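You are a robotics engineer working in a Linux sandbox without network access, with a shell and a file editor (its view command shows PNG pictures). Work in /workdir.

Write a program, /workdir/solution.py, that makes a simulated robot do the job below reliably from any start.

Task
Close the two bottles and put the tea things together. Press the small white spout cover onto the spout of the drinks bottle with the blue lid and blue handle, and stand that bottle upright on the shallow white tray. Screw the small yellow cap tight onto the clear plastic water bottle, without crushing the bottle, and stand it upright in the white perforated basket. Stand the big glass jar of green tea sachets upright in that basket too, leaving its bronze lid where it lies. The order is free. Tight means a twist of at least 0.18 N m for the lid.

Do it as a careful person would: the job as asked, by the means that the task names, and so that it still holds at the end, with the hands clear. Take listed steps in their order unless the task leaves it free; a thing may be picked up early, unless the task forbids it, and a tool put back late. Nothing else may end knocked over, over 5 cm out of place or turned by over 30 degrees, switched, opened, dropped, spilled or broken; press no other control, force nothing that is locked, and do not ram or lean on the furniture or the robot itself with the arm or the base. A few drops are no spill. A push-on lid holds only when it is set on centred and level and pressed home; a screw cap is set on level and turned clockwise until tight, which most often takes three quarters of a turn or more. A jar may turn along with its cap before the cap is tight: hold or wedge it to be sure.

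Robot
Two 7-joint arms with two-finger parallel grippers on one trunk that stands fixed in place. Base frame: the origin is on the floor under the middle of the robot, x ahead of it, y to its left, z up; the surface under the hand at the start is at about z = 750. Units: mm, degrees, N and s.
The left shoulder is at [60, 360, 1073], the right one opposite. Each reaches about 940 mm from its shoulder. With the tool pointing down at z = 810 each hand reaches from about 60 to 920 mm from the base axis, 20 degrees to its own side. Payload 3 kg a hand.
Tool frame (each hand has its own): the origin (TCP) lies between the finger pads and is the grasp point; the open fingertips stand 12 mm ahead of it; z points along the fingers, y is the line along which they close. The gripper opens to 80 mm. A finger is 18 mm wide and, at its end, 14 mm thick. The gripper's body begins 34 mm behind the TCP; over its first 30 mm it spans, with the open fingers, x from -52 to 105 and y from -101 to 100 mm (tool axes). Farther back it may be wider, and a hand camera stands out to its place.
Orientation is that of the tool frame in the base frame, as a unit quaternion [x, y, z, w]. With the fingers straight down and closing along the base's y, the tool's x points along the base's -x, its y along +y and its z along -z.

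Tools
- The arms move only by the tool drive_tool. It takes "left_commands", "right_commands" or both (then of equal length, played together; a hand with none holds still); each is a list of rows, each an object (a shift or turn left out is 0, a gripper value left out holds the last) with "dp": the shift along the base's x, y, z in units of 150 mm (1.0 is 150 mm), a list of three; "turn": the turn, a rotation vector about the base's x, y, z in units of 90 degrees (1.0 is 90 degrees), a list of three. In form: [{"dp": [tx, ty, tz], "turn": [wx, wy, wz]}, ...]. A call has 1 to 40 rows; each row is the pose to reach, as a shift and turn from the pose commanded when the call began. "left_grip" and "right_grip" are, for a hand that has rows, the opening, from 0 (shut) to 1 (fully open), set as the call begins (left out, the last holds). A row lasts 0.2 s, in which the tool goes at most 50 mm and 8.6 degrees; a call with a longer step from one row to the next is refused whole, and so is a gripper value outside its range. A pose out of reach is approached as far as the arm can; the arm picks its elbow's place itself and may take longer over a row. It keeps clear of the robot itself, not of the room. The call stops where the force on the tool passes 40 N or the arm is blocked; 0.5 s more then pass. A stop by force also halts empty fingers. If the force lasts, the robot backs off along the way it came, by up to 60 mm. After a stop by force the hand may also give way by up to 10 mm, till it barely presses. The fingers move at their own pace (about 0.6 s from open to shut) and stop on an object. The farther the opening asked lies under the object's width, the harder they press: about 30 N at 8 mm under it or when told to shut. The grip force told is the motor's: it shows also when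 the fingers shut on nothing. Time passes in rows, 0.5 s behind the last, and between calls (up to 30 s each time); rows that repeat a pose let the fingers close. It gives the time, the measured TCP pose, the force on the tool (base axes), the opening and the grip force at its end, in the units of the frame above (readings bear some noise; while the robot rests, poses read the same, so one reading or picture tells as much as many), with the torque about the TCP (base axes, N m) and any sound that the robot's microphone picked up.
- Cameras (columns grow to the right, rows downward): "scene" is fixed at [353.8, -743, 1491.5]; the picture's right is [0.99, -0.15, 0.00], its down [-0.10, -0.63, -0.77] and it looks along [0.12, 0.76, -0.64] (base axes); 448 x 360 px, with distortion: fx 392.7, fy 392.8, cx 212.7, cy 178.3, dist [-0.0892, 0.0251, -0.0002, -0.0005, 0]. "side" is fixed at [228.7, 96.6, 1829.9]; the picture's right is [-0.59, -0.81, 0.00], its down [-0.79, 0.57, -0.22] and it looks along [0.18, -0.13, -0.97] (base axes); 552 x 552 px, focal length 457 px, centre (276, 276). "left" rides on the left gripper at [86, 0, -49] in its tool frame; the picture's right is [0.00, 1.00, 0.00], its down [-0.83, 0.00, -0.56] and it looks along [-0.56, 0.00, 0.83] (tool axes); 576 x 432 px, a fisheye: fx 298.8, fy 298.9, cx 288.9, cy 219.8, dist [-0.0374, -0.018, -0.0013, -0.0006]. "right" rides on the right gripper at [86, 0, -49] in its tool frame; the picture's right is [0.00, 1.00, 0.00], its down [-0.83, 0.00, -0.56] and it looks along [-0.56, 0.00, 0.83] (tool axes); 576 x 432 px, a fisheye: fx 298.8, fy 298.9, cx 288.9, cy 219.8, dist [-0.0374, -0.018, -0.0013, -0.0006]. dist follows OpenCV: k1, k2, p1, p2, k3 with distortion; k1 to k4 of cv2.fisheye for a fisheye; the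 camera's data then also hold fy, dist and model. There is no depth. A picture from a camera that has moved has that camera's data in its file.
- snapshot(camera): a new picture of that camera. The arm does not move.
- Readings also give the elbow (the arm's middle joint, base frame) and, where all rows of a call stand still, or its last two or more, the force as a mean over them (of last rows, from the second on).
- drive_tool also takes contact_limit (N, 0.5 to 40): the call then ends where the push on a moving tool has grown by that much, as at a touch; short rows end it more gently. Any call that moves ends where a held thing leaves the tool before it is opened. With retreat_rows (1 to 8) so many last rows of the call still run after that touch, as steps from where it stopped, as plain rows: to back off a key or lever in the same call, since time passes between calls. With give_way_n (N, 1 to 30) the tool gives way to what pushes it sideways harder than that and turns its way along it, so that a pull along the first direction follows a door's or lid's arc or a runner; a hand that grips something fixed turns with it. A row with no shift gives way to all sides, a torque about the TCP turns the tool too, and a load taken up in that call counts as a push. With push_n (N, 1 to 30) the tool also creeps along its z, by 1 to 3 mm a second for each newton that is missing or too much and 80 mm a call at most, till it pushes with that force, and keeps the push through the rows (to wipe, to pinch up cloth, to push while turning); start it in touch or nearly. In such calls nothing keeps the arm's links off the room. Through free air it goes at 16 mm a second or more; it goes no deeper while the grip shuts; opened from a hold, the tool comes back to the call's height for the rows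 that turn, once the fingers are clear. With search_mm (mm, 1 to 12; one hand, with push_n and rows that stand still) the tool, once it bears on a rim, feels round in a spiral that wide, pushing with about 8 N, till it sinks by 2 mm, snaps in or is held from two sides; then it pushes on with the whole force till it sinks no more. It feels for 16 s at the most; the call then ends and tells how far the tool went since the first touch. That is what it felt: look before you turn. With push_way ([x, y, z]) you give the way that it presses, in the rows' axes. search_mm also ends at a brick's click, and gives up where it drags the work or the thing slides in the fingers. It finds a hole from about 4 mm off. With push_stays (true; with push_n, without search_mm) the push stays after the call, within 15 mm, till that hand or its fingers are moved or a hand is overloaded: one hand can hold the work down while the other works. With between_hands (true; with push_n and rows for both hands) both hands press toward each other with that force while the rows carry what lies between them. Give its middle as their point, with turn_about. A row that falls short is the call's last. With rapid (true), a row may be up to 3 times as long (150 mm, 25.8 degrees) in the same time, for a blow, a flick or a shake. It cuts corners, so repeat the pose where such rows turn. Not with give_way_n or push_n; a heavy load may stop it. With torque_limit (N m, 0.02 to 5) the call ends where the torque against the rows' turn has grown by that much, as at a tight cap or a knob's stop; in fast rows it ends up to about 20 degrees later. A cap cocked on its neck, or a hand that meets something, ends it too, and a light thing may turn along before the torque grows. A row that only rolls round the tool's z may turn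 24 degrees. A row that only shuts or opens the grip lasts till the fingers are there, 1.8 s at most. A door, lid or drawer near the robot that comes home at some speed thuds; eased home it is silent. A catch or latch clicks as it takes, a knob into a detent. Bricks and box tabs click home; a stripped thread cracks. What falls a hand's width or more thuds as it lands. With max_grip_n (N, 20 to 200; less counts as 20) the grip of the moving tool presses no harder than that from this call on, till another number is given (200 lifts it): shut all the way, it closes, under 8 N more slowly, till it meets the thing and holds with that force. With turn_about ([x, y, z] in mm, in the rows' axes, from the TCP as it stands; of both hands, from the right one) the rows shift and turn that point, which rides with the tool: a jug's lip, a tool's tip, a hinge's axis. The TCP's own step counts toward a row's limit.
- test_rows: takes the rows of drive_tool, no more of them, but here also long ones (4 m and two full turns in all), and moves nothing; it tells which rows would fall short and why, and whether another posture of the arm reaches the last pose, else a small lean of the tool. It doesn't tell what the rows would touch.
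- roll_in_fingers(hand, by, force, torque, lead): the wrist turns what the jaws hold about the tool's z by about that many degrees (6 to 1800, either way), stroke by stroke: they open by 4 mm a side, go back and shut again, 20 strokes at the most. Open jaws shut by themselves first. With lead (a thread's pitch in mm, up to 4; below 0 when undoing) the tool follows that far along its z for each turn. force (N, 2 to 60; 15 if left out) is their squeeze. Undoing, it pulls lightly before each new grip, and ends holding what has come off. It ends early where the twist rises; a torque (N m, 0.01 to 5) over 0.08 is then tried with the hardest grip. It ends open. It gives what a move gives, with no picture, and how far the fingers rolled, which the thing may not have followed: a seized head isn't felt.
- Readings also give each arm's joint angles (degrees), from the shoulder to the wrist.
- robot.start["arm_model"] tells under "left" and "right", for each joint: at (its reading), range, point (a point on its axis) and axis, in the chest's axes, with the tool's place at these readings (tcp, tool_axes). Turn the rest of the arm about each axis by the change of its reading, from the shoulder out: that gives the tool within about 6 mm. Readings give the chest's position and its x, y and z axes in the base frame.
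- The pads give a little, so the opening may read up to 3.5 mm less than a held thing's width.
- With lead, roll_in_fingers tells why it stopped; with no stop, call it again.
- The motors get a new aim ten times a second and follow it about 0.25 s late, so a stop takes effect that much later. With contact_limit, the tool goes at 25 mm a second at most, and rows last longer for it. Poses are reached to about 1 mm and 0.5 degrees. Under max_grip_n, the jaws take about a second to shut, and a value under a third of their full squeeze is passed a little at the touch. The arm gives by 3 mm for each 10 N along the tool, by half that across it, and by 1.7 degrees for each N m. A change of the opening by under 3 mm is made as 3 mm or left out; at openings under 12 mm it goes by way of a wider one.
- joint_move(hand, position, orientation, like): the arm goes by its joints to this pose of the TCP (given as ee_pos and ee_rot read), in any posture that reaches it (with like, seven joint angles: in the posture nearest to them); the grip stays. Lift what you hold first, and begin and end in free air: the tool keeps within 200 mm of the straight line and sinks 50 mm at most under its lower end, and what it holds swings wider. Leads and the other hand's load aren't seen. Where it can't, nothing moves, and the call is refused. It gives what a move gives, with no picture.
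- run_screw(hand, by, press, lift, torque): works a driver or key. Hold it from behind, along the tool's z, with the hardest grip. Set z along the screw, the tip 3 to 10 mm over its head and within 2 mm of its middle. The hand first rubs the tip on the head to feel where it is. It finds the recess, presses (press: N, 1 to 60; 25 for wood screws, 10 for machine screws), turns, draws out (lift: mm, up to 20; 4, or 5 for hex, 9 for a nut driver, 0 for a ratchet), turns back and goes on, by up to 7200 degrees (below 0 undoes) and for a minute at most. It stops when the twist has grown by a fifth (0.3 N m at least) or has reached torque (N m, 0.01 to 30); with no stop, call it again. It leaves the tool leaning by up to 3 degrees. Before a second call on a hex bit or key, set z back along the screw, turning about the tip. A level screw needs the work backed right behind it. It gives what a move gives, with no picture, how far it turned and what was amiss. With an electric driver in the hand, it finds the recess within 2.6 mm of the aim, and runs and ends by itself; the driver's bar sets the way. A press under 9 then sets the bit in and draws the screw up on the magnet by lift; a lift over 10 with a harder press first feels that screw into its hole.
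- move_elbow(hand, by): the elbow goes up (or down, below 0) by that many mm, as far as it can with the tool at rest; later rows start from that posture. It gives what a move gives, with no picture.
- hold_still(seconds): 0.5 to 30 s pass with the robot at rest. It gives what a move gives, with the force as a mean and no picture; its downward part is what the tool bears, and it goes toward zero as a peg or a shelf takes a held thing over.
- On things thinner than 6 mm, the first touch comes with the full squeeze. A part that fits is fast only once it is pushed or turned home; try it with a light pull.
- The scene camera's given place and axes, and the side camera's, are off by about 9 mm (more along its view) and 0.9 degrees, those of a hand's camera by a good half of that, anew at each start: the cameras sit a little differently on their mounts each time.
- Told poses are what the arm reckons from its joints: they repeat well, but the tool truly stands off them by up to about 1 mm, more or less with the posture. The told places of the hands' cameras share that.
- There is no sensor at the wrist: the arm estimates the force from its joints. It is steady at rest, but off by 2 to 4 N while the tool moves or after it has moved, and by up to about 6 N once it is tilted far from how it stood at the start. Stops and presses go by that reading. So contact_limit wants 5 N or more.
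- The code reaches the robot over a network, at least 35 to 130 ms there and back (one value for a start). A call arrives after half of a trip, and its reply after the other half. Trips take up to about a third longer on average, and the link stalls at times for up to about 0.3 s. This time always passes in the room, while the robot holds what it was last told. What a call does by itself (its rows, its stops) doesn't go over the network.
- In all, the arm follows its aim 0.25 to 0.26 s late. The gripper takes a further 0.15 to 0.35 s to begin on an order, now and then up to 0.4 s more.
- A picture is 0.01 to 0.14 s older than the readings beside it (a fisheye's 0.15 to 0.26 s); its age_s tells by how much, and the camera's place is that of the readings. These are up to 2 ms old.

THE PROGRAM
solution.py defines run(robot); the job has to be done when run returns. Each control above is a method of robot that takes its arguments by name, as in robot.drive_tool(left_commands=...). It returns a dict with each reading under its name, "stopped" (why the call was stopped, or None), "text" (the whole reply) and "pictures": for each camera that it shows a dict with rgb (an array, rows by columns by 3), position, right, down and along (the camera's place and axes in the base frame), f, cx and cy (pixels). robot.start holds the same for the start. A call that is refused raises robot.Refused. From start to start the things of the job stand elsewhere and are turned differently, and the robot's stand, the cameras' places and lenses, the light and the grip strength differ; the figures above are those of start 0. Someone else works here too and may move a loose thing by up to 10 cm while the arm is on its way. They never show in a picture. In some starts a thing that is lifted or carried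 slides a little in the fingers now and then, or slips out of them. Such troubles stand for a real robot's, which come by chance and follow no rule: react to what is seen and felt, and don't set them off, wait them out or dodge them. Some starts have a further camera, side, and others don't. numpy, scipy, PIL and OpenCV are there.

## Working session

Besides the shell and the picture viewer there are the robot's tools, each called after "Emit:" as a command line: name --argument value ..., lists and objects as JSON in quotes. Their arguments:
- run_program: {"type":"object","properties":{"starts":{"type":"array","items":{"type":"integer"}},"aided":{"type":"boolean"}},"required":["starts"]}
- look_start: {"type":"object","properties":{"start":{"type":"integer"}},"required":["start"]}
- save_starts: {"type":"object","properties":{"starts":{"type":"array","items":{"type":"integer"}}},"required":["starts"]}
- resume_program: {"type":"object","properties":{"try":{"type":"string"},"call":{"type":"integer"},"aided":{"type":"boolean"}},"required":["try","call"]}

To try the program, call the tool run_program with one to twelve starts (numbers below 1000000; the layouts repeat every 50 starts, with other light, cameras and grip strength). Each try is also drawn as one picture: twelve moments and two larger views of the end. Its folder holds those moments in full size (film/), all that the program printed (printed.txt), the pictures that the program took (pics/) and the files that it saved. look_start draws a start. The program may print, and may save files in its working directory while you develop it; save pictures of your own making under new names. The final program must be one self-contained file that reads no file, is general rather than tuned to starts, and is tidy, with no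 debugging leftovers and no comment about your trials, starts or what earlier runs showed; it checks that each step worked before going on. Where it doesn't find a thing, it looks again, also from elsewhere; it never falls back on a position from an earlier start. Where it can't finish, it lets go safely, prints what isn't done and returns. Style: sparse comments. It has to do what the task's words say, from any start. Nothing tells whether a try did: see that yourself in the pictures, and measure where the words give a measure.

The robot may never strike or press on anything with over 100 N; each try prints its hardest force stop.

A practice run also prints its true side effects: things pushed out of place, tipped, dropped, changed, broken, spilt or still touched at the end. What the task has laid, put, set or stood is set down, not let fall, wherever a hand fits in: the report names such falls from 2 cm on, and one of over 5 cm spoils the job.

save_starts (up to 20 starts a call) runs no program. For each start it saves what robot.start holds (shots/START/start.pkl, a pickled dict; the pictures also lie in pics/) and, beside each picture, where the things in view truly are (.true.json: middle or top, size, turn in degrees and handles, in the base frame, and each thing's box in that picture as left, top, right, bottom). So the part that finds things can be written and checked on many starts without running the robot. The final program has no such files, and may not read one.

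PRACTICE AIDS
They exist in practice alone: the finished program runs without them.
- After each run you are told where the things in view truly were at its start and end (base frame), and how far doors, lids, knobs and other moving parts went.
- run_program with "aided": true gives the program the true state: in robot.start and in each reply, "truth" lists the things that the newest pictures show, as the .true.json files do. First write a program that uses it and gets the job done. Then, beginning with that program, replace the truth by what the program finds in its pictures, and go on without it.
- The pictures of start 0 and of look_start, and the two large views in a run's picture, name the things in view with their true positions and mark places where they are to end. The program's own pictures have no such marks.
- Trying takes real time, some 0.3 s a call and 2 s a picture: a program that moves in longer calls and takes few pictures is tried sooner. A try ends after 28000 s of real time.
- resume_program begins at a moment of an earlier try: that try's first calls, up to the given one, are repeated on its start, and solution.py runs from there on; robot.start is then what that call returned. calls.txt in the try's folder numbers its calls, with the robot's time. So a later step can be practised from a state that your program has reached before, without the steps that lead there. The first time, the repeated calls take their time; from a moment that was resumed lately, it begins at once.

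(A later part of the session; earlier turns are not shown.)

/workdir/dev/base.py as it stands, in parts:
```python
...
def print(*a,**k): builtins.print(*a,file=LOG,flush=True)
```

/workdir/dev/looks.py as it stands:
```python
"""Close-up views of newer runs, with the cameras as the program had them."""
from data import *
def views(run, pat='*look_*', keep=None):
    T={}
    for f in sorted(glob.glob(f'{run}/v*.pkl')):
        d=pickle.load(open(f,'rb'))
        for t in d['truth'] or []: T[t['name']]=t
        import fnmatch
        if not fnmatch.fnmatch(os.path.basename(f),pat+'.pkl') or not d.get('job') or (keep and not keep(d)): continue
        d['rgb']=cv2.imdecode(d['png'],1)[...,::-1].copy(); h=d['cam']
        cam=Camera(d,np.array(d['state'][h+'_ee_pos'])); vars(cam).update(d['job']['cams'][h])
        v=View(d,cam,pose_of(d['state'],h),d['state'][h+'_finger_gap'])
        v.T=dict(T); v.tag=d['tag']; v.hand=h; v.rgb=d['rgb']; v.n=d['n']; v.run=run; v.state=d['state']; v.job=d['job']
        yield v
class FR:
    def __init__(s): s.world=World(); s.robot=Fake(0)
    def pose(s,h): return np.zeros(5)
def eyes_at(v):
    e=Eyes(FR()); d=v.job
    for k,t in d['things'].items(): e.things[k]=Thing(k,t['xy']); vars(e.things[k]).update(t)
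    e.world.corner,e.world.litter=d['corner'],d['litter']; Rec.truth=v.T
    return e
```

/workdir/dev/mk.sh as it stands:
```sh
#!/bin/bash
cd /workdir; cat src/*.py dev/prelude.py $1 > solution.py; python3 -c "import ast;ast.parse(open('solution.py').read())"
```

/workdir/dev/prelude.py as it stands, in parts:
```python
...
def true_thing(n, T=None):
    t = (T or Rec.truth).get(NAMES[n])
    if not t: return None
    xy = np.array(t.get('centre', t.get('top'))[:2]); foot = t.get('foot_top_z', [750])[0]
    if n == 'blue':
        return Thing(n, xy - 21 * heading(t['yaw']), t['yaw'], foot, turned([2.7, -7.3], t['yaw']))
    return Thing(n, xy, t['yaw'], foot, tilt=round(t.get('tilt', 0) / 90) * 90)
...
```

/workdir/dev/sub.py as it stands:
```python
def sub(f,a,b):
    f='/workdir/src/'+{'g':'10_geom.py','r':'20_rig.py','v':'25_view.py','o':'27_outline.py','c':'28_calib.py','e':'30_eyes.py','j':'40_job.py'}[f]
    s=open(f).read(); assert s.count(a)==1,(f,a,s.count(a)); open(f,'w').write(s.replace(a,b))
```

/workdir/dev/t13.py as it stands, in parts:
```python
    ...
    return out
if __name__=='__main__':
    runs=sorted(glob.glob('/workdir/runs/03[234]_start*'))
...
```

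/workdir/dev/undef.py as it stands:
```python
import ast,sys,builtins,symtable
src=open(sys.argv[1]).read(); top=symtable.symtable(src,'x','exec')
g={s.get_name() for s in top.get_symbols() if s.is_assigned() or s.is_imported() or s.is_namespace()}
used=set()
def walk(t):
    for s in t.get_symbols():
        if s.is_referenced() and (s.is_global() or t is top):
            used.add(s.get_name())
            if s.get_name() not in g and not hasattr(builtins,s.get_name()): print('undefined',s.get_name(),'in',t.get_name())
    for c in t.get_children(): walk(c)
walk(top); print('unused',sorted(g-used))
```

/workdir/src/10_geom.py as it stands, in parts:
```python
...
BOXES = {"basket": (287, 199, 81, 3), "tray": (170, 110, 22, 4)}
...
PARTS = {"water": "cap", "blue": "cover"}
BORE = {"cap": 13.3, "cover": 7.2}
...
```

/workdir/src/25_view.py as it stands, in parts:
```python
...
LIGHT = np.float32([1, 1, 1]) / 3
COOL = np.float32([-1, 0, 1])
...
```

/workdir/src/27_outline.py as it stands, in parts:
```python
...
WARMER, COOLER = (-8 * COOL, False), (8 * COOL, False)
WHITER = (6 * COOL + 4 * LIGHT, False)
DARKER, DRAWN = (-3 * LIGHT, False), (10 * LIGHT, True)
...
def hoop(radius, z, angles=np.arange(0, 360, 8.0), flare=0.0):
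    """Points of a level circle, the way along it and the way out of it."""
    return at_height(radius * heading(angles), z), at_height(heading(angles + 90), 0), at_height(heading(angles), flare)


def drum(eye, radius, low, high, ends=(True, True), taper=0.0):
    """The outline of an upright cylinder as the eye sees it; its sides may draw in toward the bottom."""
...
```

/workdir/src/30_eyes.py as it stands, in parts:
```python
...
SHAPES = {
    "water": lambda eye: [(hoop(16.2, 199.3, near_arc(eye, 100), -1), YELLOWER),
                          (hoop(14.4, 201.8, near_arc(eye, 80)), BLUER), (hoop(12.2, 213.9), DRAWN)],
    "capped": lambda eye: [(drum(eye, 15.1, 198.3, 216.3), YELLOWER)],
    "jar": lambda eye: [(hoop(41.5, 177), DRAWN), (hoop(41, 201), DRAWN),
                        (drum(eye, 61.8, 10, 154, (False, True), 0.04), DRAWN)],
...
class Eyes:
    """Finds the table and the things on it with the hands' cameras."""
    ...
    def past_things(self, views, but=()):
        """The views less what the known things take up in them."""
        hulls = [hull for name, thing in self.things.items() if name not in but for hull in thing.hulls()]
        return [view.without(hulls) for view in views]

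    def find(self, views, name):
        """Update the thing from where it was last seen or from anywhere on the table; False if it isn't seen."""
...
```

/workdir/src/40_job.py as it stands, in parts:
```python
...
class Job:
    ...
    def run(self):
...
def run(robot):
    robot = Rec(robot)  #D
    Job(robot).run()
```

```bash
cd /workdir && cat > dev/ed.py <<'E'
from sub import sub
sub('e','''        for kind in (BORE, BOXES):
            if name in kind:
                views = self.past_things(views, kind)
''','''        views = self.past_things(views, BORE if name in BORE else [name, *BOXES])
''')
sub('o','''WHITER = (6 * COOL + 4 * LIGHT, False)''','''PALER, WHITER = (8 * COOL + 2 * LIGHT, False), (6 * COOL + 4 * LIGHT, False)''')
sub('e','''    "blue": lambda eye: [(drum(eye, 43.5, 132, 165.7), COOLER)],''','''    "blue": lambda eye: [(drum(eye, 43.5, 132, 165.7), PALER), (hoop(43, 165.7), WHITER)],''')
sub('e','''    "blue": (lambda eye: SHAPES["blue"](eye) + [(drum(eye, 41, 10, 130, (False, False)), DRAWN)], 0.2, 150),''','''    "blue": (lambda eye: [(drum(eye, 43.5, 132, 165.7), COOLER), (drum(eye, 41, 10, 130, (False, False)), DRAWN)],
             0.2, 150),''')
E
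(cd dev; python3 ed.py); cat > dev/t14.py <<'E'
from looks import *
import re,off,multiprocessing as mp
off.note=lambda *a: None
def one(run):
    V=[v for v in views(run,'v*') if v.n<=40]
    later=[v for v in V if v.job['table'] is not None and v.n>30]
    if not later: return []
    j=later[0].job; vs=[v for v in V if v.tag in('first','survey') and v.n<=30]
    cams={}
    for v in vs:
        if v.hand not in cams: cams[v.hand]=v.camera; vars(v.camera).update(j['cams'][v.hand])
        v.camera=cams[v.hand]
    e=Eyes(FR()); e.world.corner=j['corner']; sh=e.chart.xy.shape[:2]; e.table=np.unpackbits(j['table'])[:sh[0]*sh[1]].reshape(sh)>0
    out=[]; got={}
    off.chk=lambda t,s,*a: got.update({t.name:(t,s)})
    for name in [*BOXES,'jar',*PARTS,'cap','cover']:
        e.find(vs,name); t,s=got[name]; u=true_thing(name,vs[-1].T)
        out.append((name,run.split('/')[-1],s,np.linalg.norm(t.xy-u.xy),t.tilt))
    return out
if __name__=='__main__':
    runs=sorted(glob.glob('/workdir/runs/029_start*')+glob.glob('/workdir/runs/03[0234]_start*'))
    with mp.Pool(2) as p: R=sum(p.map(one,runs),[])
    for name in [*BOXES,'jar',*PARTS,'cap','cover']:
        S=[r for r in R if r[0]==name]
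        print(name,len(S),'low',[(round(r[2],2),r[1]) for r in sorted(S,key=lambda r:r[2])[:3]],'err',[(round(float(r[3]),1),r[1]) for r in sorted(S,key=lambda r:-r[3])[:3]],'tilt',sum(r[4]>0 for r in S))
E
time python3 dev/t14.py | grep -v "^   water/\|^   blue/" | sed 's/np.float64//g'
```

```text
basket 55 low [((1.5), '033_start157'), ((1.53), '033_start156'), ((1.6), '029_start106')] err [(2.5, '029_start107'), (2.4, '034_start170'), (2.4, '029_start64')] tilt 0
tray 55 low [((1.79), '033_start157'), ((1.86), '032_start152'), ((1.87), '029_start102')] err [(2.8, '033_start155'), (1.6, '033_start162'), (1.6, '033_start153')] tilt 0
jar 55 low [((1.71), '034_start165'), ((1.72), '032_start125'), ((1.75), '034_start171')] err [(4.1, '033_start164'), (3.8, '032_start128'), (3.5, '034_start170')] tilt 0
water 55 low [((1.43), '034_start168'), ((1.54), '029_start62'), ((1.79), '030_start112')] err [(2.6, '034_start168'), (2.4, '033_start162'), (2.3, '029_start100')] tilt 0
blue 55 low [((1.73), '034_start172'), ((1.76), '034_start170'), ((1.78), '034_start171')] err [(3.1, '033_start164'), (2.7, '034_start170'), (2.4, '030_start114')] tilt 0
cap 55 low [((2.18), '033_start163'), ((2.2), '030_start121'), ((2.21), '032_start128')] err [(2.0, '033_start155'), (1.6, '033_start158'), (1.5, '030_start117')] tilt 0
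cover 55 low [((1.53), '030_start121'), ((1.58), '033_start164'), ((1.59), '034_start172')] err [(1.4, '033_start155'), (1.3, '032_start124'), (1.1, '034_start170')] tilt 0
real	2m31.903s
user	4m39.632s
sys	0m3.770s
```

```bash
cd /workdir && dev/mk.sh dev/empty.py && python3 dev/undef.py solution.py
```

```text
unused ['_time', 'load_job', 'run']
```

Emit:
run_program --starts '[173,174,175,176,177,178,179,200,201,202,206,222]' --aided true

```text
start 173: the program ran to its end; ended at 613 s after 267 calls; force stops 0; side effects: none; picture: runs/035_start173/film.png
truly, at the start (base frame, mm): blue bottle lid middle [718.0, -245.0, 920.0], turned -90.0 degrees; water bottle middle [823.0, 135.0, 856.0], turned 167.0 degrees; blue drinks bottle middle [717.0, -265.0, 831.0], turned -90.0 degrees; shallow white tray middle [549.0, 235.0, 761.0], turned 97.0 degrees; white basket top [462.0, -370.0, 753.0], turned -87.0 degrees; big glass jar middle [805.0, -89.0, 850.0], turned -90.0 degrees; biscuit tub lid middle [917.0, 339.0, 1025.0], turned -90.0 degrees; tall carton inner long flap middle [876.0, 341.0, 1288.0], turned to 168.3 degrees (shut 0.0, open 175.0); green bag of rice crackers middle [845.0, -570.0, 1145.0], turned -88.0 degrees; biscuit tub middle [917.0, 339.0, 966.0], turned -90.0 degrees; lid middle [680.0, 100.0, 756.0], turned -90.0 degrees; pink pen cap middle [1015.0, 278.0, 1012.0], turned -90.0 degrees; pink phone middle [739.0, 251.0, 755.0], turned -87.0 degrees; tea sachet middle [798.0, -56.0, 818.0], turned -154.0 degrees; red pen middle [988.0, 315.0, 961.0], turned -86.0 degrees; white spout cover middle [640.0, -10.0, 765.0], turned -90.0 degrees
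truly, at the end (base frame, mm): blue bottle lid middle [548.0, 233.0, 924.0], turned -91.0 degrees; water bottle middle [467.0, -439.0, 859.0], turned 172.0 degrees; blue drinks bottle middle [546.0, 213.0, 835.0], turned -91.0 degrees; shallow white tray middle [549.0, 235.0, 761.0], turned 97.0 degrees; white basket top [462.0, -370.0, 753.0], turned -87.0 degrees; big glass jar middle [461.0, -326.0, 853.0], turned -49.0 degrees; lid middle [467.0, -439.0, 963.0], turned -28.0 degrees; tea sachet middle [420.0, -347.0, 822.0], turned 118.0 degrees; tea sachet middle [429.0, -336.0, 822.0], turned -56.0 degrees; tea sachet middle [435.0, -306.0, 821.0], turned -90.0 degrees; tea sachet middle [459.0, -322.0, 822.0], turned 111.0 degrees; tea sachet middle [489.0, -339.0, 821.0], turned 75.0 degrees; white plastic basket middle [462.0, -370.0, 790.0], turned -87.0 degrees; tea sachet middle [473.0, -310.0, 819.0], turned 74.0 degrees
truly, parts that move: tall carton inner long flap turns from 0 (shut) to 175 (open) degrees: 168.3 at the start, 168.3 to 168.3 on the way, 168.3 at the end; controller thumb stick turns from 0 (shut) to 22 (open) degrees: 0 at the start, 0 to 0 on the way, 0 at the end; controller grip button slides from 0 (shut) to 3 (open) mm: -0 at the start, -0 to -0 on the way, -0 at the end; tall carton near short flap turns from 0 (shut) to 175 (open) degrees: -0 at the start, -0 to -0 on the way, -0 at the end; controller menu button slides from 0 (shut) to 1 (open) mm: -0 at the start, -0 to -0 on the way, -0 at the end; controller power button slides from 0 (shut) to 1 (open) mm: -0 at the start, -0 to -0 on the way, -0 at the end
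setback (screw the cap tight onto the water bottle): the water didn't arrive: stopped in row 6 (left hand): the held thing left the tool; the commanded pose is now the measured one

start 174: the program ran to its end; ended at 510 s after 224 calls; force stops 0; side effects: none; picture: runs/035_start174/film.png
truly, at the start (base frame, mm): blue bottle lid middle [617.0, -157.0, 920.0], turned -110.0 degrees; water bottle middle [746.0, 230.0, 856.0], turned 169.0 degrees; blue drinks bottle middle [609.0, -175.0, 831.0], turned -110.0 degrees; shallow white tray middle [294.0, 149.0, 761.0], turned -19.0 degrees; white basket top [332.0, -123.0, 753.0], turned 165.0 degrees; big glass jar middle [655.0, 11.0, 850.0], turned -90.0 degrees; tall carton inner long flap middle [726.0, 441.0, 1288.0], turned to 168.3 degrees (shut 0.0, open 175.0); biscuit tub lid middle [767.0, 439.0, 1025.0], turned -90.0 degrees; biscuit tub middle [767.0, 439.0, 966.0], turned -90.0 degrees; green bag of rice crackers middle [695.0, -470.0, 1145.0], turned -88.0 degrees; pink pen cap middle [865.0, 378.0, 1012.0], turned -90.0 degrees; red pen cap middle [848.0, 435.0, 999.0], turned -86.0 degrees; red pen middle [838.0, 415.0, 961.0], turned -86.0 degrees; controller menu button middle [579.0, -309.0, 796.0], slid to -0.0 (shut 0.0, open 1.0); controller thumb stick middle [588.0, -330.0, 802.0], turned to 0.0 degrees (shut 0.0, open 22.0); controller power button middle [568.0, -321.0, 796.0], slid to -0.0 (shut 0.0, open 1.0)
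truly, at the end (base frame, mm): blue bottle lid middle [295.0, 148.0, 924.0], turned -110.0 degrees; water bottle middle [265.0, -103.0, 859.0], turned 168.0 degrees; blue drinks bottle middle [287.0, 130.0, 835.0], turned -110.0 degrees; shallow white tray middle [294.0, 149.0, 761.0], turned -19.0 degrees; white basket top [332.0, -123.0, 753.0], turned 165.0 degrees; big glass jar middle [378.0, -133.0, 853.0], turned -91.0 degrees; white spout cover middle [288.0, 149.0, 939.0], turned -90.0 degrees; green bag of rice crackers middle [695.0, -470.0, 1145.0], turned -88.0 degrees
truly, parts that move: tall carton inner long flap turns from 0 (shut) to 175 (open) degrees: 168.3 at the start, 168.3 to 168.3 on the way, 168.3 at the end; controller menu button slides from 0 (shut) to 1 (open) mm: -0 at the start, -0 to -0 on the way, -0 at the end; controller thumb stick turns from 0 (shut) to 22 (open) degrees: 0 at the start, 0 to 0 on the way, 0 at the end; controller power button slides from 0 (shut) to 1 (open) mm: -0 at the start, -0 to -0 on the way, -0 at the end; controller grip button slides from 0 (shut) to 3 (open) mm: -0 at the start, -0 to -0 on the way, -0 at the end; phone side key slides from 0 (shut) to 1 (open) mm: -0 at the start, -0 to -0 on the way, -0 at the end

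start 175: the program ran to its end; ended at 573 s after 236 calls; force stops 0; side effects: none; picture: runs/035_start175/film.png
truly, at the start (base frame, mm): blue bottle lid middle [760.0, -187.0, 920.0], turned -55.0 degrees; water bottle middle [800.0, 195.0, 856.0], turned 69.0 degrees; blue drinks bottle middle [770.0, -204.0, 831.0], turned -55.0 degrees; shallow white tray middle [533.0, 234.0, 761.0], turned -12.0 degrees; white basket top [458.0, -155.0, 753.0], turned -81.0 degrees; big glass jar middle [805.0, -39.0, 850.0], turned -90.0 degrees; white plastic basket middle [458.0, -155.0, 790.0], turned -81.0 degrees; lid middle [680.0, 150.0, 756.0], turned -90.0 degrees; white spout cover middle [640.0, 40.0, 765.0], turned -90.0 degrees; tea sachet middle [762.0, -27.0, 819.0], turned 79.0 degrees; pink phone middle [739.0, 301.0, 755.0], turned -87.0 degrees; tea sachet middle [798.0, -6.0, 818.0], turned -154.0 degrees; tea sachet middle [773.0, -43.0, 822.0], turned -79.0 degrees; tea sachet middle [801.0, -44.0, 821.0], turned 79.0 degrees
truly, at the end (base frame, mm): blue bottle lid middle [533.0, 237.0, 924.0], turned -55.0 degrees; water bottle middle [469.0, -225.0, 859.0], turned 70.0 degrees; blue drinks bottle middle [543.0, 220.0, 835.0], turned -55.0 degrees; shallow white tray middle [533.0, 234.0, 761.0], turned -12.0 degrees; white basket top [458.0, -155.0, 753.0], turned -81.0 degrees; big glass jar middle [451.0, -113.0, 853.0], turned -90.0 degrees; lid middle [469.0, -225.0, 963.0], turned -120.0 degrees
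truly, parts that move: controller thumb stick turns from 0 (shut) to 22 (open) degrees: 0 at the start, 0 to 0 on the way, 0 at the end; controller grip button slides from 0 (shut) to 3 (open) mm: -0 at the start, -0 to -0 on the way, -0 at the end; controller menu button slides from 0 (shut) to 1 (open) mm: -0 at the start, -0 to -0 on the way, -0 at the end; controller power button slides from 0 (shut) to 1 (open) mm: -0 at the start, -0 to -0 on the way, -0 at the end

start 176: the program ran to its end; ended at 539 s after 233 calls; force stops 0; side effects: none; picture: runs/035_start176/film.png
truly, at the start (base frame, mm): blue bottle lid middle [625.0, -256.0, 920.0], turned 5.0 degrees; water bottle middle [776.0, 179.0, 856.0], turned 168.0 degrees; blue drinks bottle middle [645.0, -255.0, 831.0], turned 5.0 degrees; shallow white tray middle [378.0, 234.0, 761.0], turned 51.0 degrees; white basket top [388.0, -195.0, 753.0], turned 171.0 degrees; big glass jar middle [655.0, -88.0, 850.0], turned -90.0 degrees; green bag of rice crackers middle [696.0, -570.0, 1145.0], turned -88.0 degrees; tall carton inner long flap middle [726.0, 341.0, 1288.0], turned to 168.3 degrees (shut 0.0, open 175.0); biscuit tub lid middle [767.0, 339.0, 1025.0], turned -90.0 degrees; controller thumb stick middle [588.0, -430.0, 802.0], turned to 0.0 degrees (shut 0.0, open 22.0); controller grip button middle [529.0, -418.0, 770.0], slid to -0.0 (shut 0.0, open 3.0); white plastic basket middle [388.0, -195.0, 790.0], turned 171.0 degrees; game controller middle [539.0, -424.0, 773.0], turned -88.0 degrees; biscuit tub middle [767.0, 339.0, 966.0], turned -90.0 degrees; big parcel middle [699.0, -645.0, 1015.0], turned -93.0 degrees; tea sachet middle [623.0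, -93.0, 822.0], turned -79.0 degrees
truly, at the end (base frame, mm): blue bottle lid middle [378.0, 235.0, 924.0], turned 5.0 degrees; water bottle middle [315.0, -184.0, 859.0], turned 155.0 degrees; blue drinks bottle middle [398.0, 235.0, 835.0], turned 5.0 degrees; shallow white tray middle [378.0, 234.0, 761.0], turned 51.0 degrees; white basket top [388.0, -195.0, 753.0], turned 171.0 degrees; big glass jar middle [430.0, -202.0, 853.0], turned -91.0 degrees; white spout cover middle [381.0, 228.0, 939.0], turned -45.0 degrees; lid middle [315.0, -184.0, 963.0], turned 31.0 degrees; green bag of rice crackers middle [696.0, -570.0, 1145.0], turned -88.0 degrees
truly, parts that move: tall carton inner long flap turns from 0 (shut) to 175 (open) degrees: 168.3 at the start, 168.3 to 168.3 on the way, 168.3 at the end; controller thumb stick turns from 0 (shut) to 22 (open) degrees: 0 at the start, 0 to 0 on the way, 0 at the end; controller grip button slides from 0 (shut) to 3 (open) mm: -0 at the start, -0 to -0 on the way, -0 at the end; controller menu button slides from 0 (shut) to 1 (open) mm: -0 at the start, -0 to -0 on the way, -0 at the end; controller power button slides from 0 (shut) to 1 (open) mm: -0 at the start, -0 to -0 on the way, -0 at the end

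start 177: the program ran to its end; ended at 554 s after 237 calls; force stops 0; side effects: none; picture: runs/035_start177/film.png
truly, at the start (base frame, mm): blue bottle lid middle [746.0, -271.0, 920.0], turned 82.0 degrees; water bottle middle [733.0, 201.0, 856.0], turned 69.0 degrees; blue drinks bottle middle [750.0, -251.0, 831.0], turned 82.0 degrees; shallow white tray middle [437.0, 241.0, 761.0], turned -54.0 degrees; white basket top [422.0, -219.0, 753.0], turned 105.0 degrees; big glass jar middle [755.0, -38.0, 850.0], turned -90.0 degrees; tall carton inner long flap middle [826.0, 391.0, 1288.0], turned to 168.3 degrees (shut 0.0, open 175.0); biscuit tub lid middle [867.0, 389.0, 1025.0], turned -90.0 degrees; biscuit tub middle [867.0, 389.0, 966.0], turned -90.0 degrees; pink pen cap middle [965.0, 328.0, 1012.0], turned -90.0 degrees; red pen middle [938.0, 366.0, 961.0], turned -86.0 degrees; red pen cap middle [948.0, 385.0, 999.0], turned -86.0 degrees; tea sachet middle [748.0, -6.0, 818.0], turned -154.0 degrees; green bag of rice crackers middle [796.0, -520.0, 1145.0], turned -88.0 degrees; tea sachet middle [712.0, -27.0, 819.0], turned 79.0 degrees; lid middle [630.0, 150.0, 756.0], turned -90.0 degrees
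truly, at the end (base frame, mm): blue bottle lid middle [435.0, 240.0, 924.0], turned 82.0 degrees; water bottle middle [441.0, -286.0, 859.0], turned 68.0 degrees; blue drinks bottle middle [439.0, 259.0, 835.0], turned 82.0 degrees; shallow white tray middle [437.0, 241.0, 761.0], turned -54.0 degrees; white basket top [422.0, -219.0, 753.0], turned 105.0 degrees; big glass jar middle [410.0, -176.0, 853.0], turned -90.0 degrees; lid middle [441.0, -286.0, 963.0], turned -176.0 degrees; white spout cover middle [442.0, 241.0, 939.0], turned -89.0 degrees
truly, parts that move: tall carton inner long flap turns from 0 (shut) to 175 (open) degrees: 168.3 at the start, 168.3 to 168.3 on the way, 168.3 at the end; controller power button slides from 0 (shut) to 1 (open) mm: -0 at the start, -0 to -0 on the way, -0 at the end; controller menu button slides from 0 (shut) to 1 (open) mm: -0 at the start, -0 to -0 on the way, -0 at the end; controller thumb stick turns from 0 (shut) to 22 (open) degrees: 0 at the start, 0 to 0 on the way, 0 at the end; controller grip button slides from 0 (shut) to 3 (open) mm: -0 at the start, -0 to -0 on the way, -0 at the end; tall carton near short flap turns from 0 (shut) to 175 (open) degrees: -0 at the start, -0 to -0 on the way, -0 at the end; phone side key slides from 0 (shut) to 1 (open) mm: -0 at the start, -0 to -0 on the way, -0 at the end

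start 178: the program ran to its end; ended at 673 s after 281 calls; force stops 0; side effects: none; picture: runs/035_start178/film.png
truly, at the start (base frame, mm): blue bottle lid middle [702.0, -166.0, 920.0], turned -75.0 degrees; water bottle middle [696.0, -41.0, 856.0], turned -145.0 degrees; blue drinks bottle middle [706.0, -185.0, 831.0], turned -75.0 degrees; shallow white tray middle [525.0, 26.0, 761.0], turned 62.0 degrees; white basket top [506.0, -353.0, 753.0], turned -77.0 degrees; big glass jar middle [855.0, -38.0, 850.0], turned -90.0 degrees; white plastic basket middle [506.0, -353.0, 790.0], turned -77.0 degrees; white spout cover middle [690.0, 40.0, 765.0], turned -90.0 degrees; lid middle [730.0, 150.0, 756.0], turned -90.0 degrees; tea sachet middle [812.0, -27.0, 819.0], turned 79.0 degrees; tea sachet middle [848.0, -6.0, 818.0], turned -154.0 degrees; tea sachet middle [823.0, -43.0, 822.0], turned -79.0 degrees; tea sachet middle [851.0, -44.0, 821.0], turned 79.0 degrees; controller grip button middle [729.0, -368.0, 770.0], slid to -0.0 (shut 0.0, open 3.0); green bag of rice crackers middle [896.0, -520.0, 1145.0], turned -88.0 degrees; controller thumb stick middle [788.0, -380.0, 802.0], turned to 0.0 degrees (shut 0.0, open 22.0)
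truly, at the end (base frame, mm): blue bottle lid middle [526.0, 27.0, 924.0], turned -74.0 degrees; water bottle middle [521.0, -424.0, 859.0], turned -115.0 degrees; blue drinks bottle middle [531.0, 8.0, 835.0], turned -74.0 degrees; shallow white tray middle [525.0, 26.0, 761.0], turned 62.0 degrees; white basket top [506.0, -353.0, 753.0], turned -77.0 degrees; big glass jar middle [498.0, -314.0, 853.0], turned -105.0 degrees; lid middle [521.0, -424.0, 963.0], turned -150.0 degrees; tea sachet middle [496.0, -339.0, 818.0], turned -3.0 degrees
truly, parts that move: controller grip button slides from 0 (shut) to 3 (open) mm: -0 at the start, -0 to -0 on the way, -0 at the end; controller thumb stick turns from 0 (shut) to 22 (open) degrees: 0 at the start, 0 to 0 on the way, 0 at the end; tall carton inner long flap turns from 0 (shut) to 175 (open) degrees: 168.3 at the start, 168.3 to 168.3 on the way, 168.3 at the end; controller menu button slides from 0 (shut) to 1 (open) mm: -0 at the start, -0 to -0 on the way, -0 at the end; controller power button slides from 0 (shut) to 1 (open) mm: -0 at the start, -0 to -0 on the way, -0 at the end; tall carton near short flap turns from 0 (shut) to 175 (open) degrees: -0 at the start, -0 to -0 on the way, -0 at the end
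setback (stand the jar in the basket): the jar didn't arrive: stopped in row 10 (right hand): the held thing left the tool; the commanded pose is now the measured one

start 179: the program ran to its end; ended at 619 s after 259 calls; force stops 0; side effects: none; picture: runs/035_start179/film.png
truly, at the start (base frame, mm): blue bottle lid middle [538.0, -142.0, 920.0], turned -23.0 degrees; water bottle middle [731.0, 170.0, 856.0], turned 131.0 degrees; blue drinks bottle middle [556.0, -151.0, 831.0], turned -23.0 degrees; shallow white tray middle [335.0, 142.0, 761.0], turned 48.0 degrees; white basket top [307.0, -141.0, 753.0], turned -113.0 degrees; big glass jar middle [655.0, 11.0, 850.0], turned -90.0 degrees; tall carton inner long flap middle [726.0, 441.0, 1288.0], turned to 168.3 degrees (shut 0.0, open 175.0); green bag of rice crackers middle [695.0, -470.0, 1145.0], turned -88.0 degrees; biscuit tub lid middle [767.0, 439.0, 1025.0], turned -90.0 degrees; pink pen cap middle [865.0, 378.0, 1012.0], turned -90.0 degrees; biscuit tub middle [767.0, 439.0, 966.0], turned -90.0 degrees; red pen cap middle [848.0, 435.0, 999.0], turned -86.0 degrees; red pen middle [838.0, 415.0, 961.0], turned -86.0 degrees; black marker cap middle [872.0, 430.0, 1003.0], turned -85.0 degrees; black marker middle [858.0, 413.0, 963.0], turned -85.0 degrees; pink pen middle [867.0, 391.0, 967.0], turned -90.0 degrees
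truly, at the end (base frame, mm): blue bottle lid middle [335.0, 143.0, 924.0], turned -23.0 degrees; water bottle middle [282.0, -206.0, 859.0], turned 135.0 degrees; blue drinks bottle middle [353.0, 134.0, 835.0], turned -23.0 degrees; shallow white tray middle [335.0, 142.0, 761.0], turned 48.0 degrees; white basket top [307.0, -141.0, 753.0], turned -113.0 degrees; big glass jar middle [326.0, -99.0, 853.0], turned -95.0 degrees; lid middle [282.0, -206.0, 963.0], turned -144.0 degrees; green bag of rice crackers middle [695.0, -470.0, 1145.0], turned -88.0 degrees
truly, parts that move: tall carton inner long flap turns from 0 (shut) to 175 (open) degrees: 168.3 at the start, 168.3 to 168.3 on the way, 168.3 at the end; controller thumb stick turns from 0 (shut) to 22 (open) degrees: 0 at the start, 0 to 0 on the way, 0 at the end; controller menu button slides from 0 (shut) to 1 (open) mm: -0 at the start, -0 to -0 on the way, -0 at the end; controller power button slides from 0 (shut) to 1 (open) mm: -0 at the start, -0 to -0 on the way, -0 at the end; controller grip button slides from 0 (shut) to 3 (open) mm: -0 at the start, -0 to -0 on the way, -0 at the end
setback (stand the jar in the basket): the jar didn't arrive: stopped in row 14 (left hand): the held thing left the tool; the commanded pose is now the measured one

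start 200: the program ran to its end; ended at 611 s after 260 calls; force stops 0; side effects: none; picture: runs/035_start200/film.png
truly, at the start (base frame, mm): blue bottle lid middle [664.0, -179.0, 920.0], turned -168.0 degrees; water bottle middle [823.0, -7.0, 856.0], turned -68.0 degrees; blue drinks bottle middle [645.0, -182.0, 831.0], turned -168.0 degrees; shallow white tray middle [326.0, 175.0, 761.0], turned 6.0 degrees; white basket top [425.0, -151.0, 753.0], turned -76.0 degrees; big glass jar middle [705.0, -39.0, 850.0], turned -90.0 degrees; biscuit tub lid middle [817.0, 389.0, 1025.0], turned -90.0 degrees; biscuit tub middle [817.0, 389.0, 966.0], turned -90.0 degrees; green bag of rice crackers middle [745.0, -520.0, 1145.0], turned -88.0 degrees; pink pen cap middle [915.0, 328.0, 1012.0], turned -90.0 degrees; red pen cap middle [898.0, 385.0, 999.0], turned -86.0 degrees; tall open carton middle [798.0, 552.0, 1091.0], turned -98.0 degrees; red pen middle [888.0, 365.0, 961.0], turned -86.0 degrees; black marker cap middle [922.0, 380.0, 1003.0], turned -85.0 degrees; black marker middle [908.0, 363.0, 963.0], turned -85.0 degrees; clear pen holder middle [897.0, 359.0, 947.0], turned -98.0 degrees
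truly, at the end (base frame, mm): blue bottle lid middle [329.0, 173.0, 924.0], turned -168.0 degrees; water bottle middle [441.0, -218.0, 859.0], turned -96.0 degrees; blue drinks bottle middle [309.0, 170.0, 835.0], turned -168.0 degrees; shallow white tray middle [326.0, 175.0, 761.0], turned 6.0 degrees; white basket top [425.0, -151.0, 753.0], turned -76.0 degrees; big glass jar middle [416.0, -108.0, 853.0], turned -90.0 degrees; lid middle [441.0, -218.0, 963.0], turned -177.0 degrees; white spout cover middle [326.0, 179.0, 939.0], turned -60.0 degrees
truly, parts that move: controller thumb stick turns from 0 (shut) to 22 (open) degrees: 0 at the start, 0 to 0 on the way, 0 at the end; controller grip button slides from 0 (shut) to 3 (open) mm: -0 at the start, -0 to -0 on the way, -0 at the end; controller menu button slides from 0 (shut) to 1 (open) mm: -0 at the start, -0 to -0 on the way, -0 at the end; controller power button slides from 0 (shut) to 1 (open) mm: -0 at the start, -0 to -0 on the way, -0 at the end; phone side key slides from 0 (shut) to 1 (open) mm: -0 at the start, -0 to -0 on the way, -0 at the end
setback (screw the cap tight onto the water bottle): the water didn't arrive: stopped in row 8 (left hand): the held thing left the tool; the commanded pose is now the measured one

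start 201: the program ran to its end; ended at 571 s after 238 calls; force stops 0; side effects: none; picture: runs/035_start201/film.png
truly, at the start (base frame, mm): blue bottle lid middle [601.0, -55.0, 920.0], turned -76.0 degrees; water bottle middle [889.0, 114.0, 856.0], turned 24.0 degrees; blue drinks bottle middle [605.0, -74.0, 831.0], turned -76.0 degrees; shallow white tray middle [470.0, 287.0, 761.0], turned 2.0 degrees; white basket top [387.0, -120.0, 753.0], turned 84.0 degrees; big glass jar middle [755.0, -38.0, 850.0], turned -90.0 degrees; tall carton inner long flap middle [826.0, 391.0, 1288.0], turned to 168.3 degrees (shut 0.0, open 175.0); biscuit tub lid middle [867.0, 389.0, 1025.0], turned -90.0 degrees; biscuit tub middle [867.0, 389.0, 966.0], turned -90.0 degrees; tall open carton middle [848.0, 553.0, 1091.0], turned -98.0 degrees; red pen cap middle [948.0, 385.0, 999.0], turned -86.0 degrees; pink pen cap middle [965.0, 328.0, 1012.0], turned -90.0 degrees; red pen middle [938.0, 366.0, 961.0], turned -86.0 degrees; black marker cap middle [972.0, 380.0, 1003.0], turned -85.0 degrees; clear pen holder middle [947.0, 359.0, 947.0], turned -98.0 degrees; black marker middle [958.0, 363.0, 963.0], turned -85.0 degrees
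truly, at the end (base frame, mm): blue bottle lid middle [472.0, 286.0, 924.0], turned -76.0 degrees; water bottle middle [395.0, -53.0, 859.0], turned 25.0 degrees; blue drinks bottle middle [476.0, 267.0, 835.0], turned -76.0 degrees; shallow white tray middle [470.0, 287.0, 761.0], turned 3.0 degrees; white basket top [387.0, -120.0, 753.0], turned 84.0 degrees; big glass jar middle [382.0, -166.0, 853.0], turned -109.0 degrees; white spout cover middle [466.0, 282.0, 939.0], turned -105.0 degrees
truly, parts that move: tall carton inner long flap turns from 0 (shut) to 175 (open) degrees: 168.3 at the start, 168.3 to 168.3 on the way, 168.3 at the end; controller menu button slides from 0 (shut) to 1 (open) mm: -0 at the start, -0 to -0 on the way, -0 at the end; controller power button slides from 0 (shut) to 1 (open) mm: -0 at the start, -0 to -0 on the way, -0 at the end; controller thumb stick turns from 0 (shut) to 22 (open) degrees: 0 at the start, 0 to 0 on the way, 0 at the end; controller grip button slides from 0 (shut) to 3 (open) mm: -0 at the start, -0 to -0 on the way, -0 at the end

start 202: the program ran to its end; ended at 543 s after 235 calls; force stops 0; side effects: none; picture: runs/035_start202/film.png
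truly, at the start (base frame, mm): blue bottle lid middle [659.0, -200.0, 920.0], turned -73.0 degrees; water bottle middle [840.0, -15.0, 856.0], turned 6.0 degrees; blue drinks bottle middle [664.0, -219.0, 831.0], turned -73.0 degrees; shallow white tray middle [319.0, 288.0, 761.0], turned -55.0 degrees; white basket top [388.0, -141.0, 753.0], turned 172.0 degrees; big glass jar middle [705.0, -39.0, 850.0], turned -90.0 degrees; green bag of rice crackers middle [745.0, -520.0, 1145.0], turned -88.0 degrees; tall carton inner long flap middle [776.0, 391.0, 1288.0], turned to 168.3 degrees (shut 0.0, open 175.0); biscuit tub lid middle [817.0, 389.0, 1025.0], turned -90.0 degrees; controller thumb stick middle [638.0, -380.0, 802.0], turned to 0.0 degrees (shut 0.0, open 22.0); controller menu button middle [629.0, -359.0, 796.0], slid to -0.0 (shut 0.0, open 1.0); controller power button middle [618.0, -371.0, 796.0], slid to -0.0 (shut 0.0, open 1.0); big parcel middle [749.0, -595.0, 1015.0], turned -93.0 degrees; pink pen cap middle [915.0, 328.0, 1012.0], turned -90.0 degrees; game controller middle [589.0, -374.0, 773.0], turned -88.0 degrees; controller grip button middle [579.0, -368.0, 770.0], slid to -0.0 (shut 0.0, open 3.0)
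truly, at the end (base frame, mm): blue bottle lid middle [319.0, 289.0, 924.0], turned -74.0 degrees; water bottle middle [317.0, -133.0, 859.0], turned 8.0 degrees; blue drinks bottle middle [323.0, 269.0, 835.0], turned -74.0 degrees; shallow white tray middle [319.0, 288.0, 761.0], turned -55.0 degrees; white basket top [388.0, -141.0, 753.0], turned 172.0 degrees; big glass jar middle [433.0, -147.0, 853.0], turned -92.0 degrees; white spout cover middle [312.0, 285.0, 939.0], turned -90.0 degrees; lid middle [317.0, -133.0, 963.0], turned 9.0 degrees; tall carton near short flap middle [684.0, 568.0, 1276.0], turned to -0.0 degrees (shut 0.0, open 175.0)
truly, parts that move: tall carton inner long flap turns from 0 (shut) to 175 (open) degrees: 168.3 at the start, 168.3 to 168.3 on the way, 168.3 at the end; controller thumb stick turns from 0 (shut) to 22 (open) degrees: 0 at the start, 0 to 0 on the way, 0 at the end; controller menu button slides from 0 (shut) to 1 (open) mm: -0 at the start, -0 to -0 on the way, -0 at the end; controller power button slides from 0 (shut) to 1 (open) mm: -0 at the start, -0 to -0 on the way, -0 at the end; controller grip button slides from 0 (shut) to 3 (open) mm: -0 at the start, -0 to -0 on the way, -0 at the end; tall carton near short flap turns from 0 (shut) to 175 (open) degrees: -0 at the start, -0 to -0 on the way, -0 at the end

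start 206: the program ran to its end; ended at 555 s after 236 calls; force stops 0; side effects: none; picture: runs/035_start206/film.png
truly, at the start (base frame, mm): blue bottle lid middle [672.0, -280.0, 920.0], turned 21.0 degrees; water bottle middle [750.0, 45.0, 856.0], turned 161.0 degrees; blue drinks bottle middle [691.0, -274.0, 831.0], turned 21.0 degrees; shallow white tray middle [570.0, 253.0, 761.0], turned -94.0 degrees; white basket top [466.0, -420.0, 753.0], turned -79.0 degrees; big glass jar middle [805.0, -88.0, 850.0], turned -90.0 degrees; green bag of rice crackers middle [846.0, -570.0, 1145.0], turned -88.0 degrees; tall carton inner long flap middle [876.0, 341.0, 1288.0], turned to 168.3 degrees (shut 0.0, open 175.0); white plastic basket middle [466.0, -420.0, 790.0], turned -79.0 degrees; controller thumb stick middle [738.0, -430.0, 802.0], turned to 0.0 degrees (shut 0.0, open 22.0); biscuit tub lid middle [917.0, 339.0, 1025.0], turned -90.0 degrees; controller grip button middle [679.0, -418.0, 770.0], slid to -0.0 (shut 0.0, open 3.0); game controller middle [689.0, -424.0, 773.0], turned -88.0 degrees; big parcel middle [849.0, -645.0, 1015.0], turned -93.0 degrees; lid middle [680.0, 100.0, 756.0], turned -90.0 degrees; tea sachet middle [762.0, -77.0, 819.0], turned 79.0 degrees
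truly, at the end (base frame, mm): blue bottle lid middle [569.0, 253.0, 924.0], turned 21.0 degrees; water bottle middle [483.0, -488.0, 859.0], turned 162.0 degrees; blue drinks bottle middle [588.0, 259.0, 835.0], turned 21.0 degrees; shallow white tray middle [570.0, 253.0, 761.0], turned -94.0 degrees; white basket top [466.0, -420.0, 753.0], turned -79.0 degrees; big glass jar middle [459.0, -377.0, 853.0], turned -52.0 degrees; lid middle [483.0, -488.0, 963.0], turned -13.0 degrees; tea sachet middle [419.0, -396.0, 822.0], turned 121.0 degrees; tea sachet middle [427.0, -386.0, 822.0], turned -47.0 degrees; tea sachet middle [434.0, -353.0, 821.0], turned -123.0 degrees; tea sachet middle [456.0, -374.0, 822.0], turned 112.0 degrees; tea sachet middle [485.0, -393.0, 821.0], turned 69.0 degrees; tea sachet middle [471.0, -365.0, 819.0], turned 71.0 degrees; tea sachet middle [483.0, -369.0, 821.0], turned 64.0 degrees; white plastic basket middle [466.0, -420.0, 790.0], turned -79.0 degrees
truly, parts that move: tall carton inner long flap turns from 0 (shut) to 175 (open) degrees: 168.3 at the start, 168.3 to 168.3 on the way, 168.3 at the end; controller thumb stick turns from 0 (shut) to 22 (open) degrees: 0 at the start, 0 to 0 on the way, 0 at the end; controller grip button slides from 0 (shut) to 3 (open) mm: -0 at the start, -0 to -0 on the way, -0 at the end; tall carton near short flap turns from 0 (shut) to 175 (open) degrees: -0 at the start, -0 to -0 on the way, -0 at the end; controller menu button slides from 0 (shut) to 1 (open) mm: -0 at the start, -0 to -0 on the way, -0 at the end; controller power button slides from 0 (shut) to 1 (open) mm: -0 at the start, -0 to -0 on the way, -0 at the end

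start 222: the program ran to its end; ended at 543 s after 229 calls; force stops 0; side effects: none; picture: runs/035_start222/film.png
truly, at the start (base frame, mm): blue bottle lid middle [664.0, -236.0, 920.0], turned 60.0 degrees; water bottle middle [806.0, 238.0, 856.0], turned 1.0 degrees; blue drinks bottle middle [675.0, -220.0, 831.0], turned 60.0 degrees; shallow white tray middle [415.0, 281.0, 761.0], turned 13.0 degrees; white basket top [378.0, -140.0, 753.0], turned -21.0 degrees; big glass jar middle [705.0, -38.0, 850.0], turned -90.0 degrees; tall carton inner long flap middle [776.0, 391.0, 1288.0], turned to 168.3 degrees (shut 0.0, open 175.0); biscuit tub lid middle [817.0, 389.0, 1025.0], turned -90.0 degrees; green bag of rice crackers middle [746.0, -520.0, 1145.0], turned -88.0 degrees; tall carton near short flap middle [684.0, 569.0, 1276.0], turned to -0.0 degrees (shut 0.0, open 175.0); controller power button middle [618.0, -371.0, 796.0], slid to -0.0 (shut 0.0, open 1.0); biscuit tub middle [817.0, 389.0, 966.0], turned -90.0 degrees; controller menu button middle [630.0, -359.0, 796.0], slid to -0.0 (shut 0.0, open 1.0); controller thumb stick middle [638.0, -380.0, 802.0], turned to 0.0 degrees (shut 0.0, open 22.0); controller grip button middle [579.0, -368.0, 770.0], slid to -0.0 (shut 0.0, open 3.0); game controller middle [589.0, -374.0, 773.0], turned -88.0 degrees
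truly, at the end (base frame, mm): blue bottle lid middle [415.0, 285.0, 924.0], turned 61.0 degrees; water bottle middle [312.0, -115.0, 859.0], turned -13.0 degrees; blue drinks bottle middle [425.0, 301.0, 835.0], turned 61.0 degrees; shallow white tray middle [415.0, 281.0, 761.0], turned 13.0 degrees; white basket top [378.0, -140.0, 753.0], turned -21.0 degrees; big glass jar middle [418.0, -155.0, 853.0], turned -88.0 degrees; white spout cover middle [422.0, 283.0, 939.0], turned -90.0 degrees; tall carton near short flap middle [684.0, 569.0, 1276.0], turned to -0.0 degrees (shut 0.0, open 175.0)
truly, parts that move: tall carton inner long flap turns from 0 (shut) to 175 (open) degrees: 168.3 at the start, 168.3 to 168.3 on the way, 168.3 at the end; tall carton near short flap turns from 0 (shut) to 175 (open) degrees: -0 at the start, -0 to -0 on the way, -0 at the end; controller power button slides from 0 (shut) to 1 (open) mm: -0 at the start, -0 to -0 on the way, -0 at the end; controller menu button slides from 0 (shut) to 1 (open) mm: -0 at the start, -0 to -0 on the way, -0 at the end; controller thumb stick turns from 0 (shut) to 22 (open) degrees: 0 at the start, 0 to 0 on the way, 0 at the end; controller grip button slides from 0 (shut) to 3 (open) mm: -0 at the start, -0 to -0 on the way, -0 at the end
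```

```bash
cd /workdir; ls; ls src dev; wc -l src/*.py; cat dev/mk.sh; grep -c '#D' src/*.py
```

```text
dev
pics
runs
shots
solution.py
src
start0
view
dev:
base.py
c1.py
c2.py
c3.py
c4.py
c5.py
c6.py
cal.py
data.py
e1.py
e10.py
e11.py
e12.py
e13.py
e14.py
e15.py
e16.py
e17.py
e18.py
e19.py
e2.py
e3.py
e4.py
e5.py
e6.py
e7.py
e8.py
e9.py
ed.py
empty.py
h1.py
h2.py
h3.py
j1.py
kin.py
l1.py
l2.py
l3.py
l4.py
l5.py
l6.py
l7.py
l8.py
l9.py
lg.sh
looks.py
meas.py
mk.sh
mm.sh
mock.py
mont.py
off.py
p1.py
p2.py
p3.py
p4.py
p5.py
p6.py
plan0.py
prelude.py
r1.py
r2.py
r3.py
r4.py
r5.py
rep.py
s1.py
s2.py
s3.py
s4.py
s5.py
s6.py
s7.py
setup0.py
shapes.py
show.py
sub.py
summ.py
t1.py
t10.py
t11.py
t12.py
t13.pkl
t13.py
t14.py
t2.py
t3.py
t4.py
t9.py
teyes.py
undef.py
v1.py
v2.py
v3.py
v4.py
vis0.py

src:
10_geom.py
20_rig.py
25_view.py
27_outline.py
28_calib.py
30_eyes.py
40_job.py
  294 src/10_geom.py
  303 src/20_rig.py
   93 src/25_view.py
   89 src/27_outline.py
   71 src/28_calib.py
  342 src/30_eyes.py
  612 src/40_job.py
 1804 total
#!/bin/bash
cd /workdir; cat src/*.py dev/prelude.py $1 > solution.py; python3 -c "import ast;ast.parse(open('solution.py').read())"
src/10_geom.py:0
src/20_rig.py:2
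src/25_view.py:0
src/27_outline.py:0
src/28_calib.py:0
src/30_eyes.py:14
src/40_job.py:20
```

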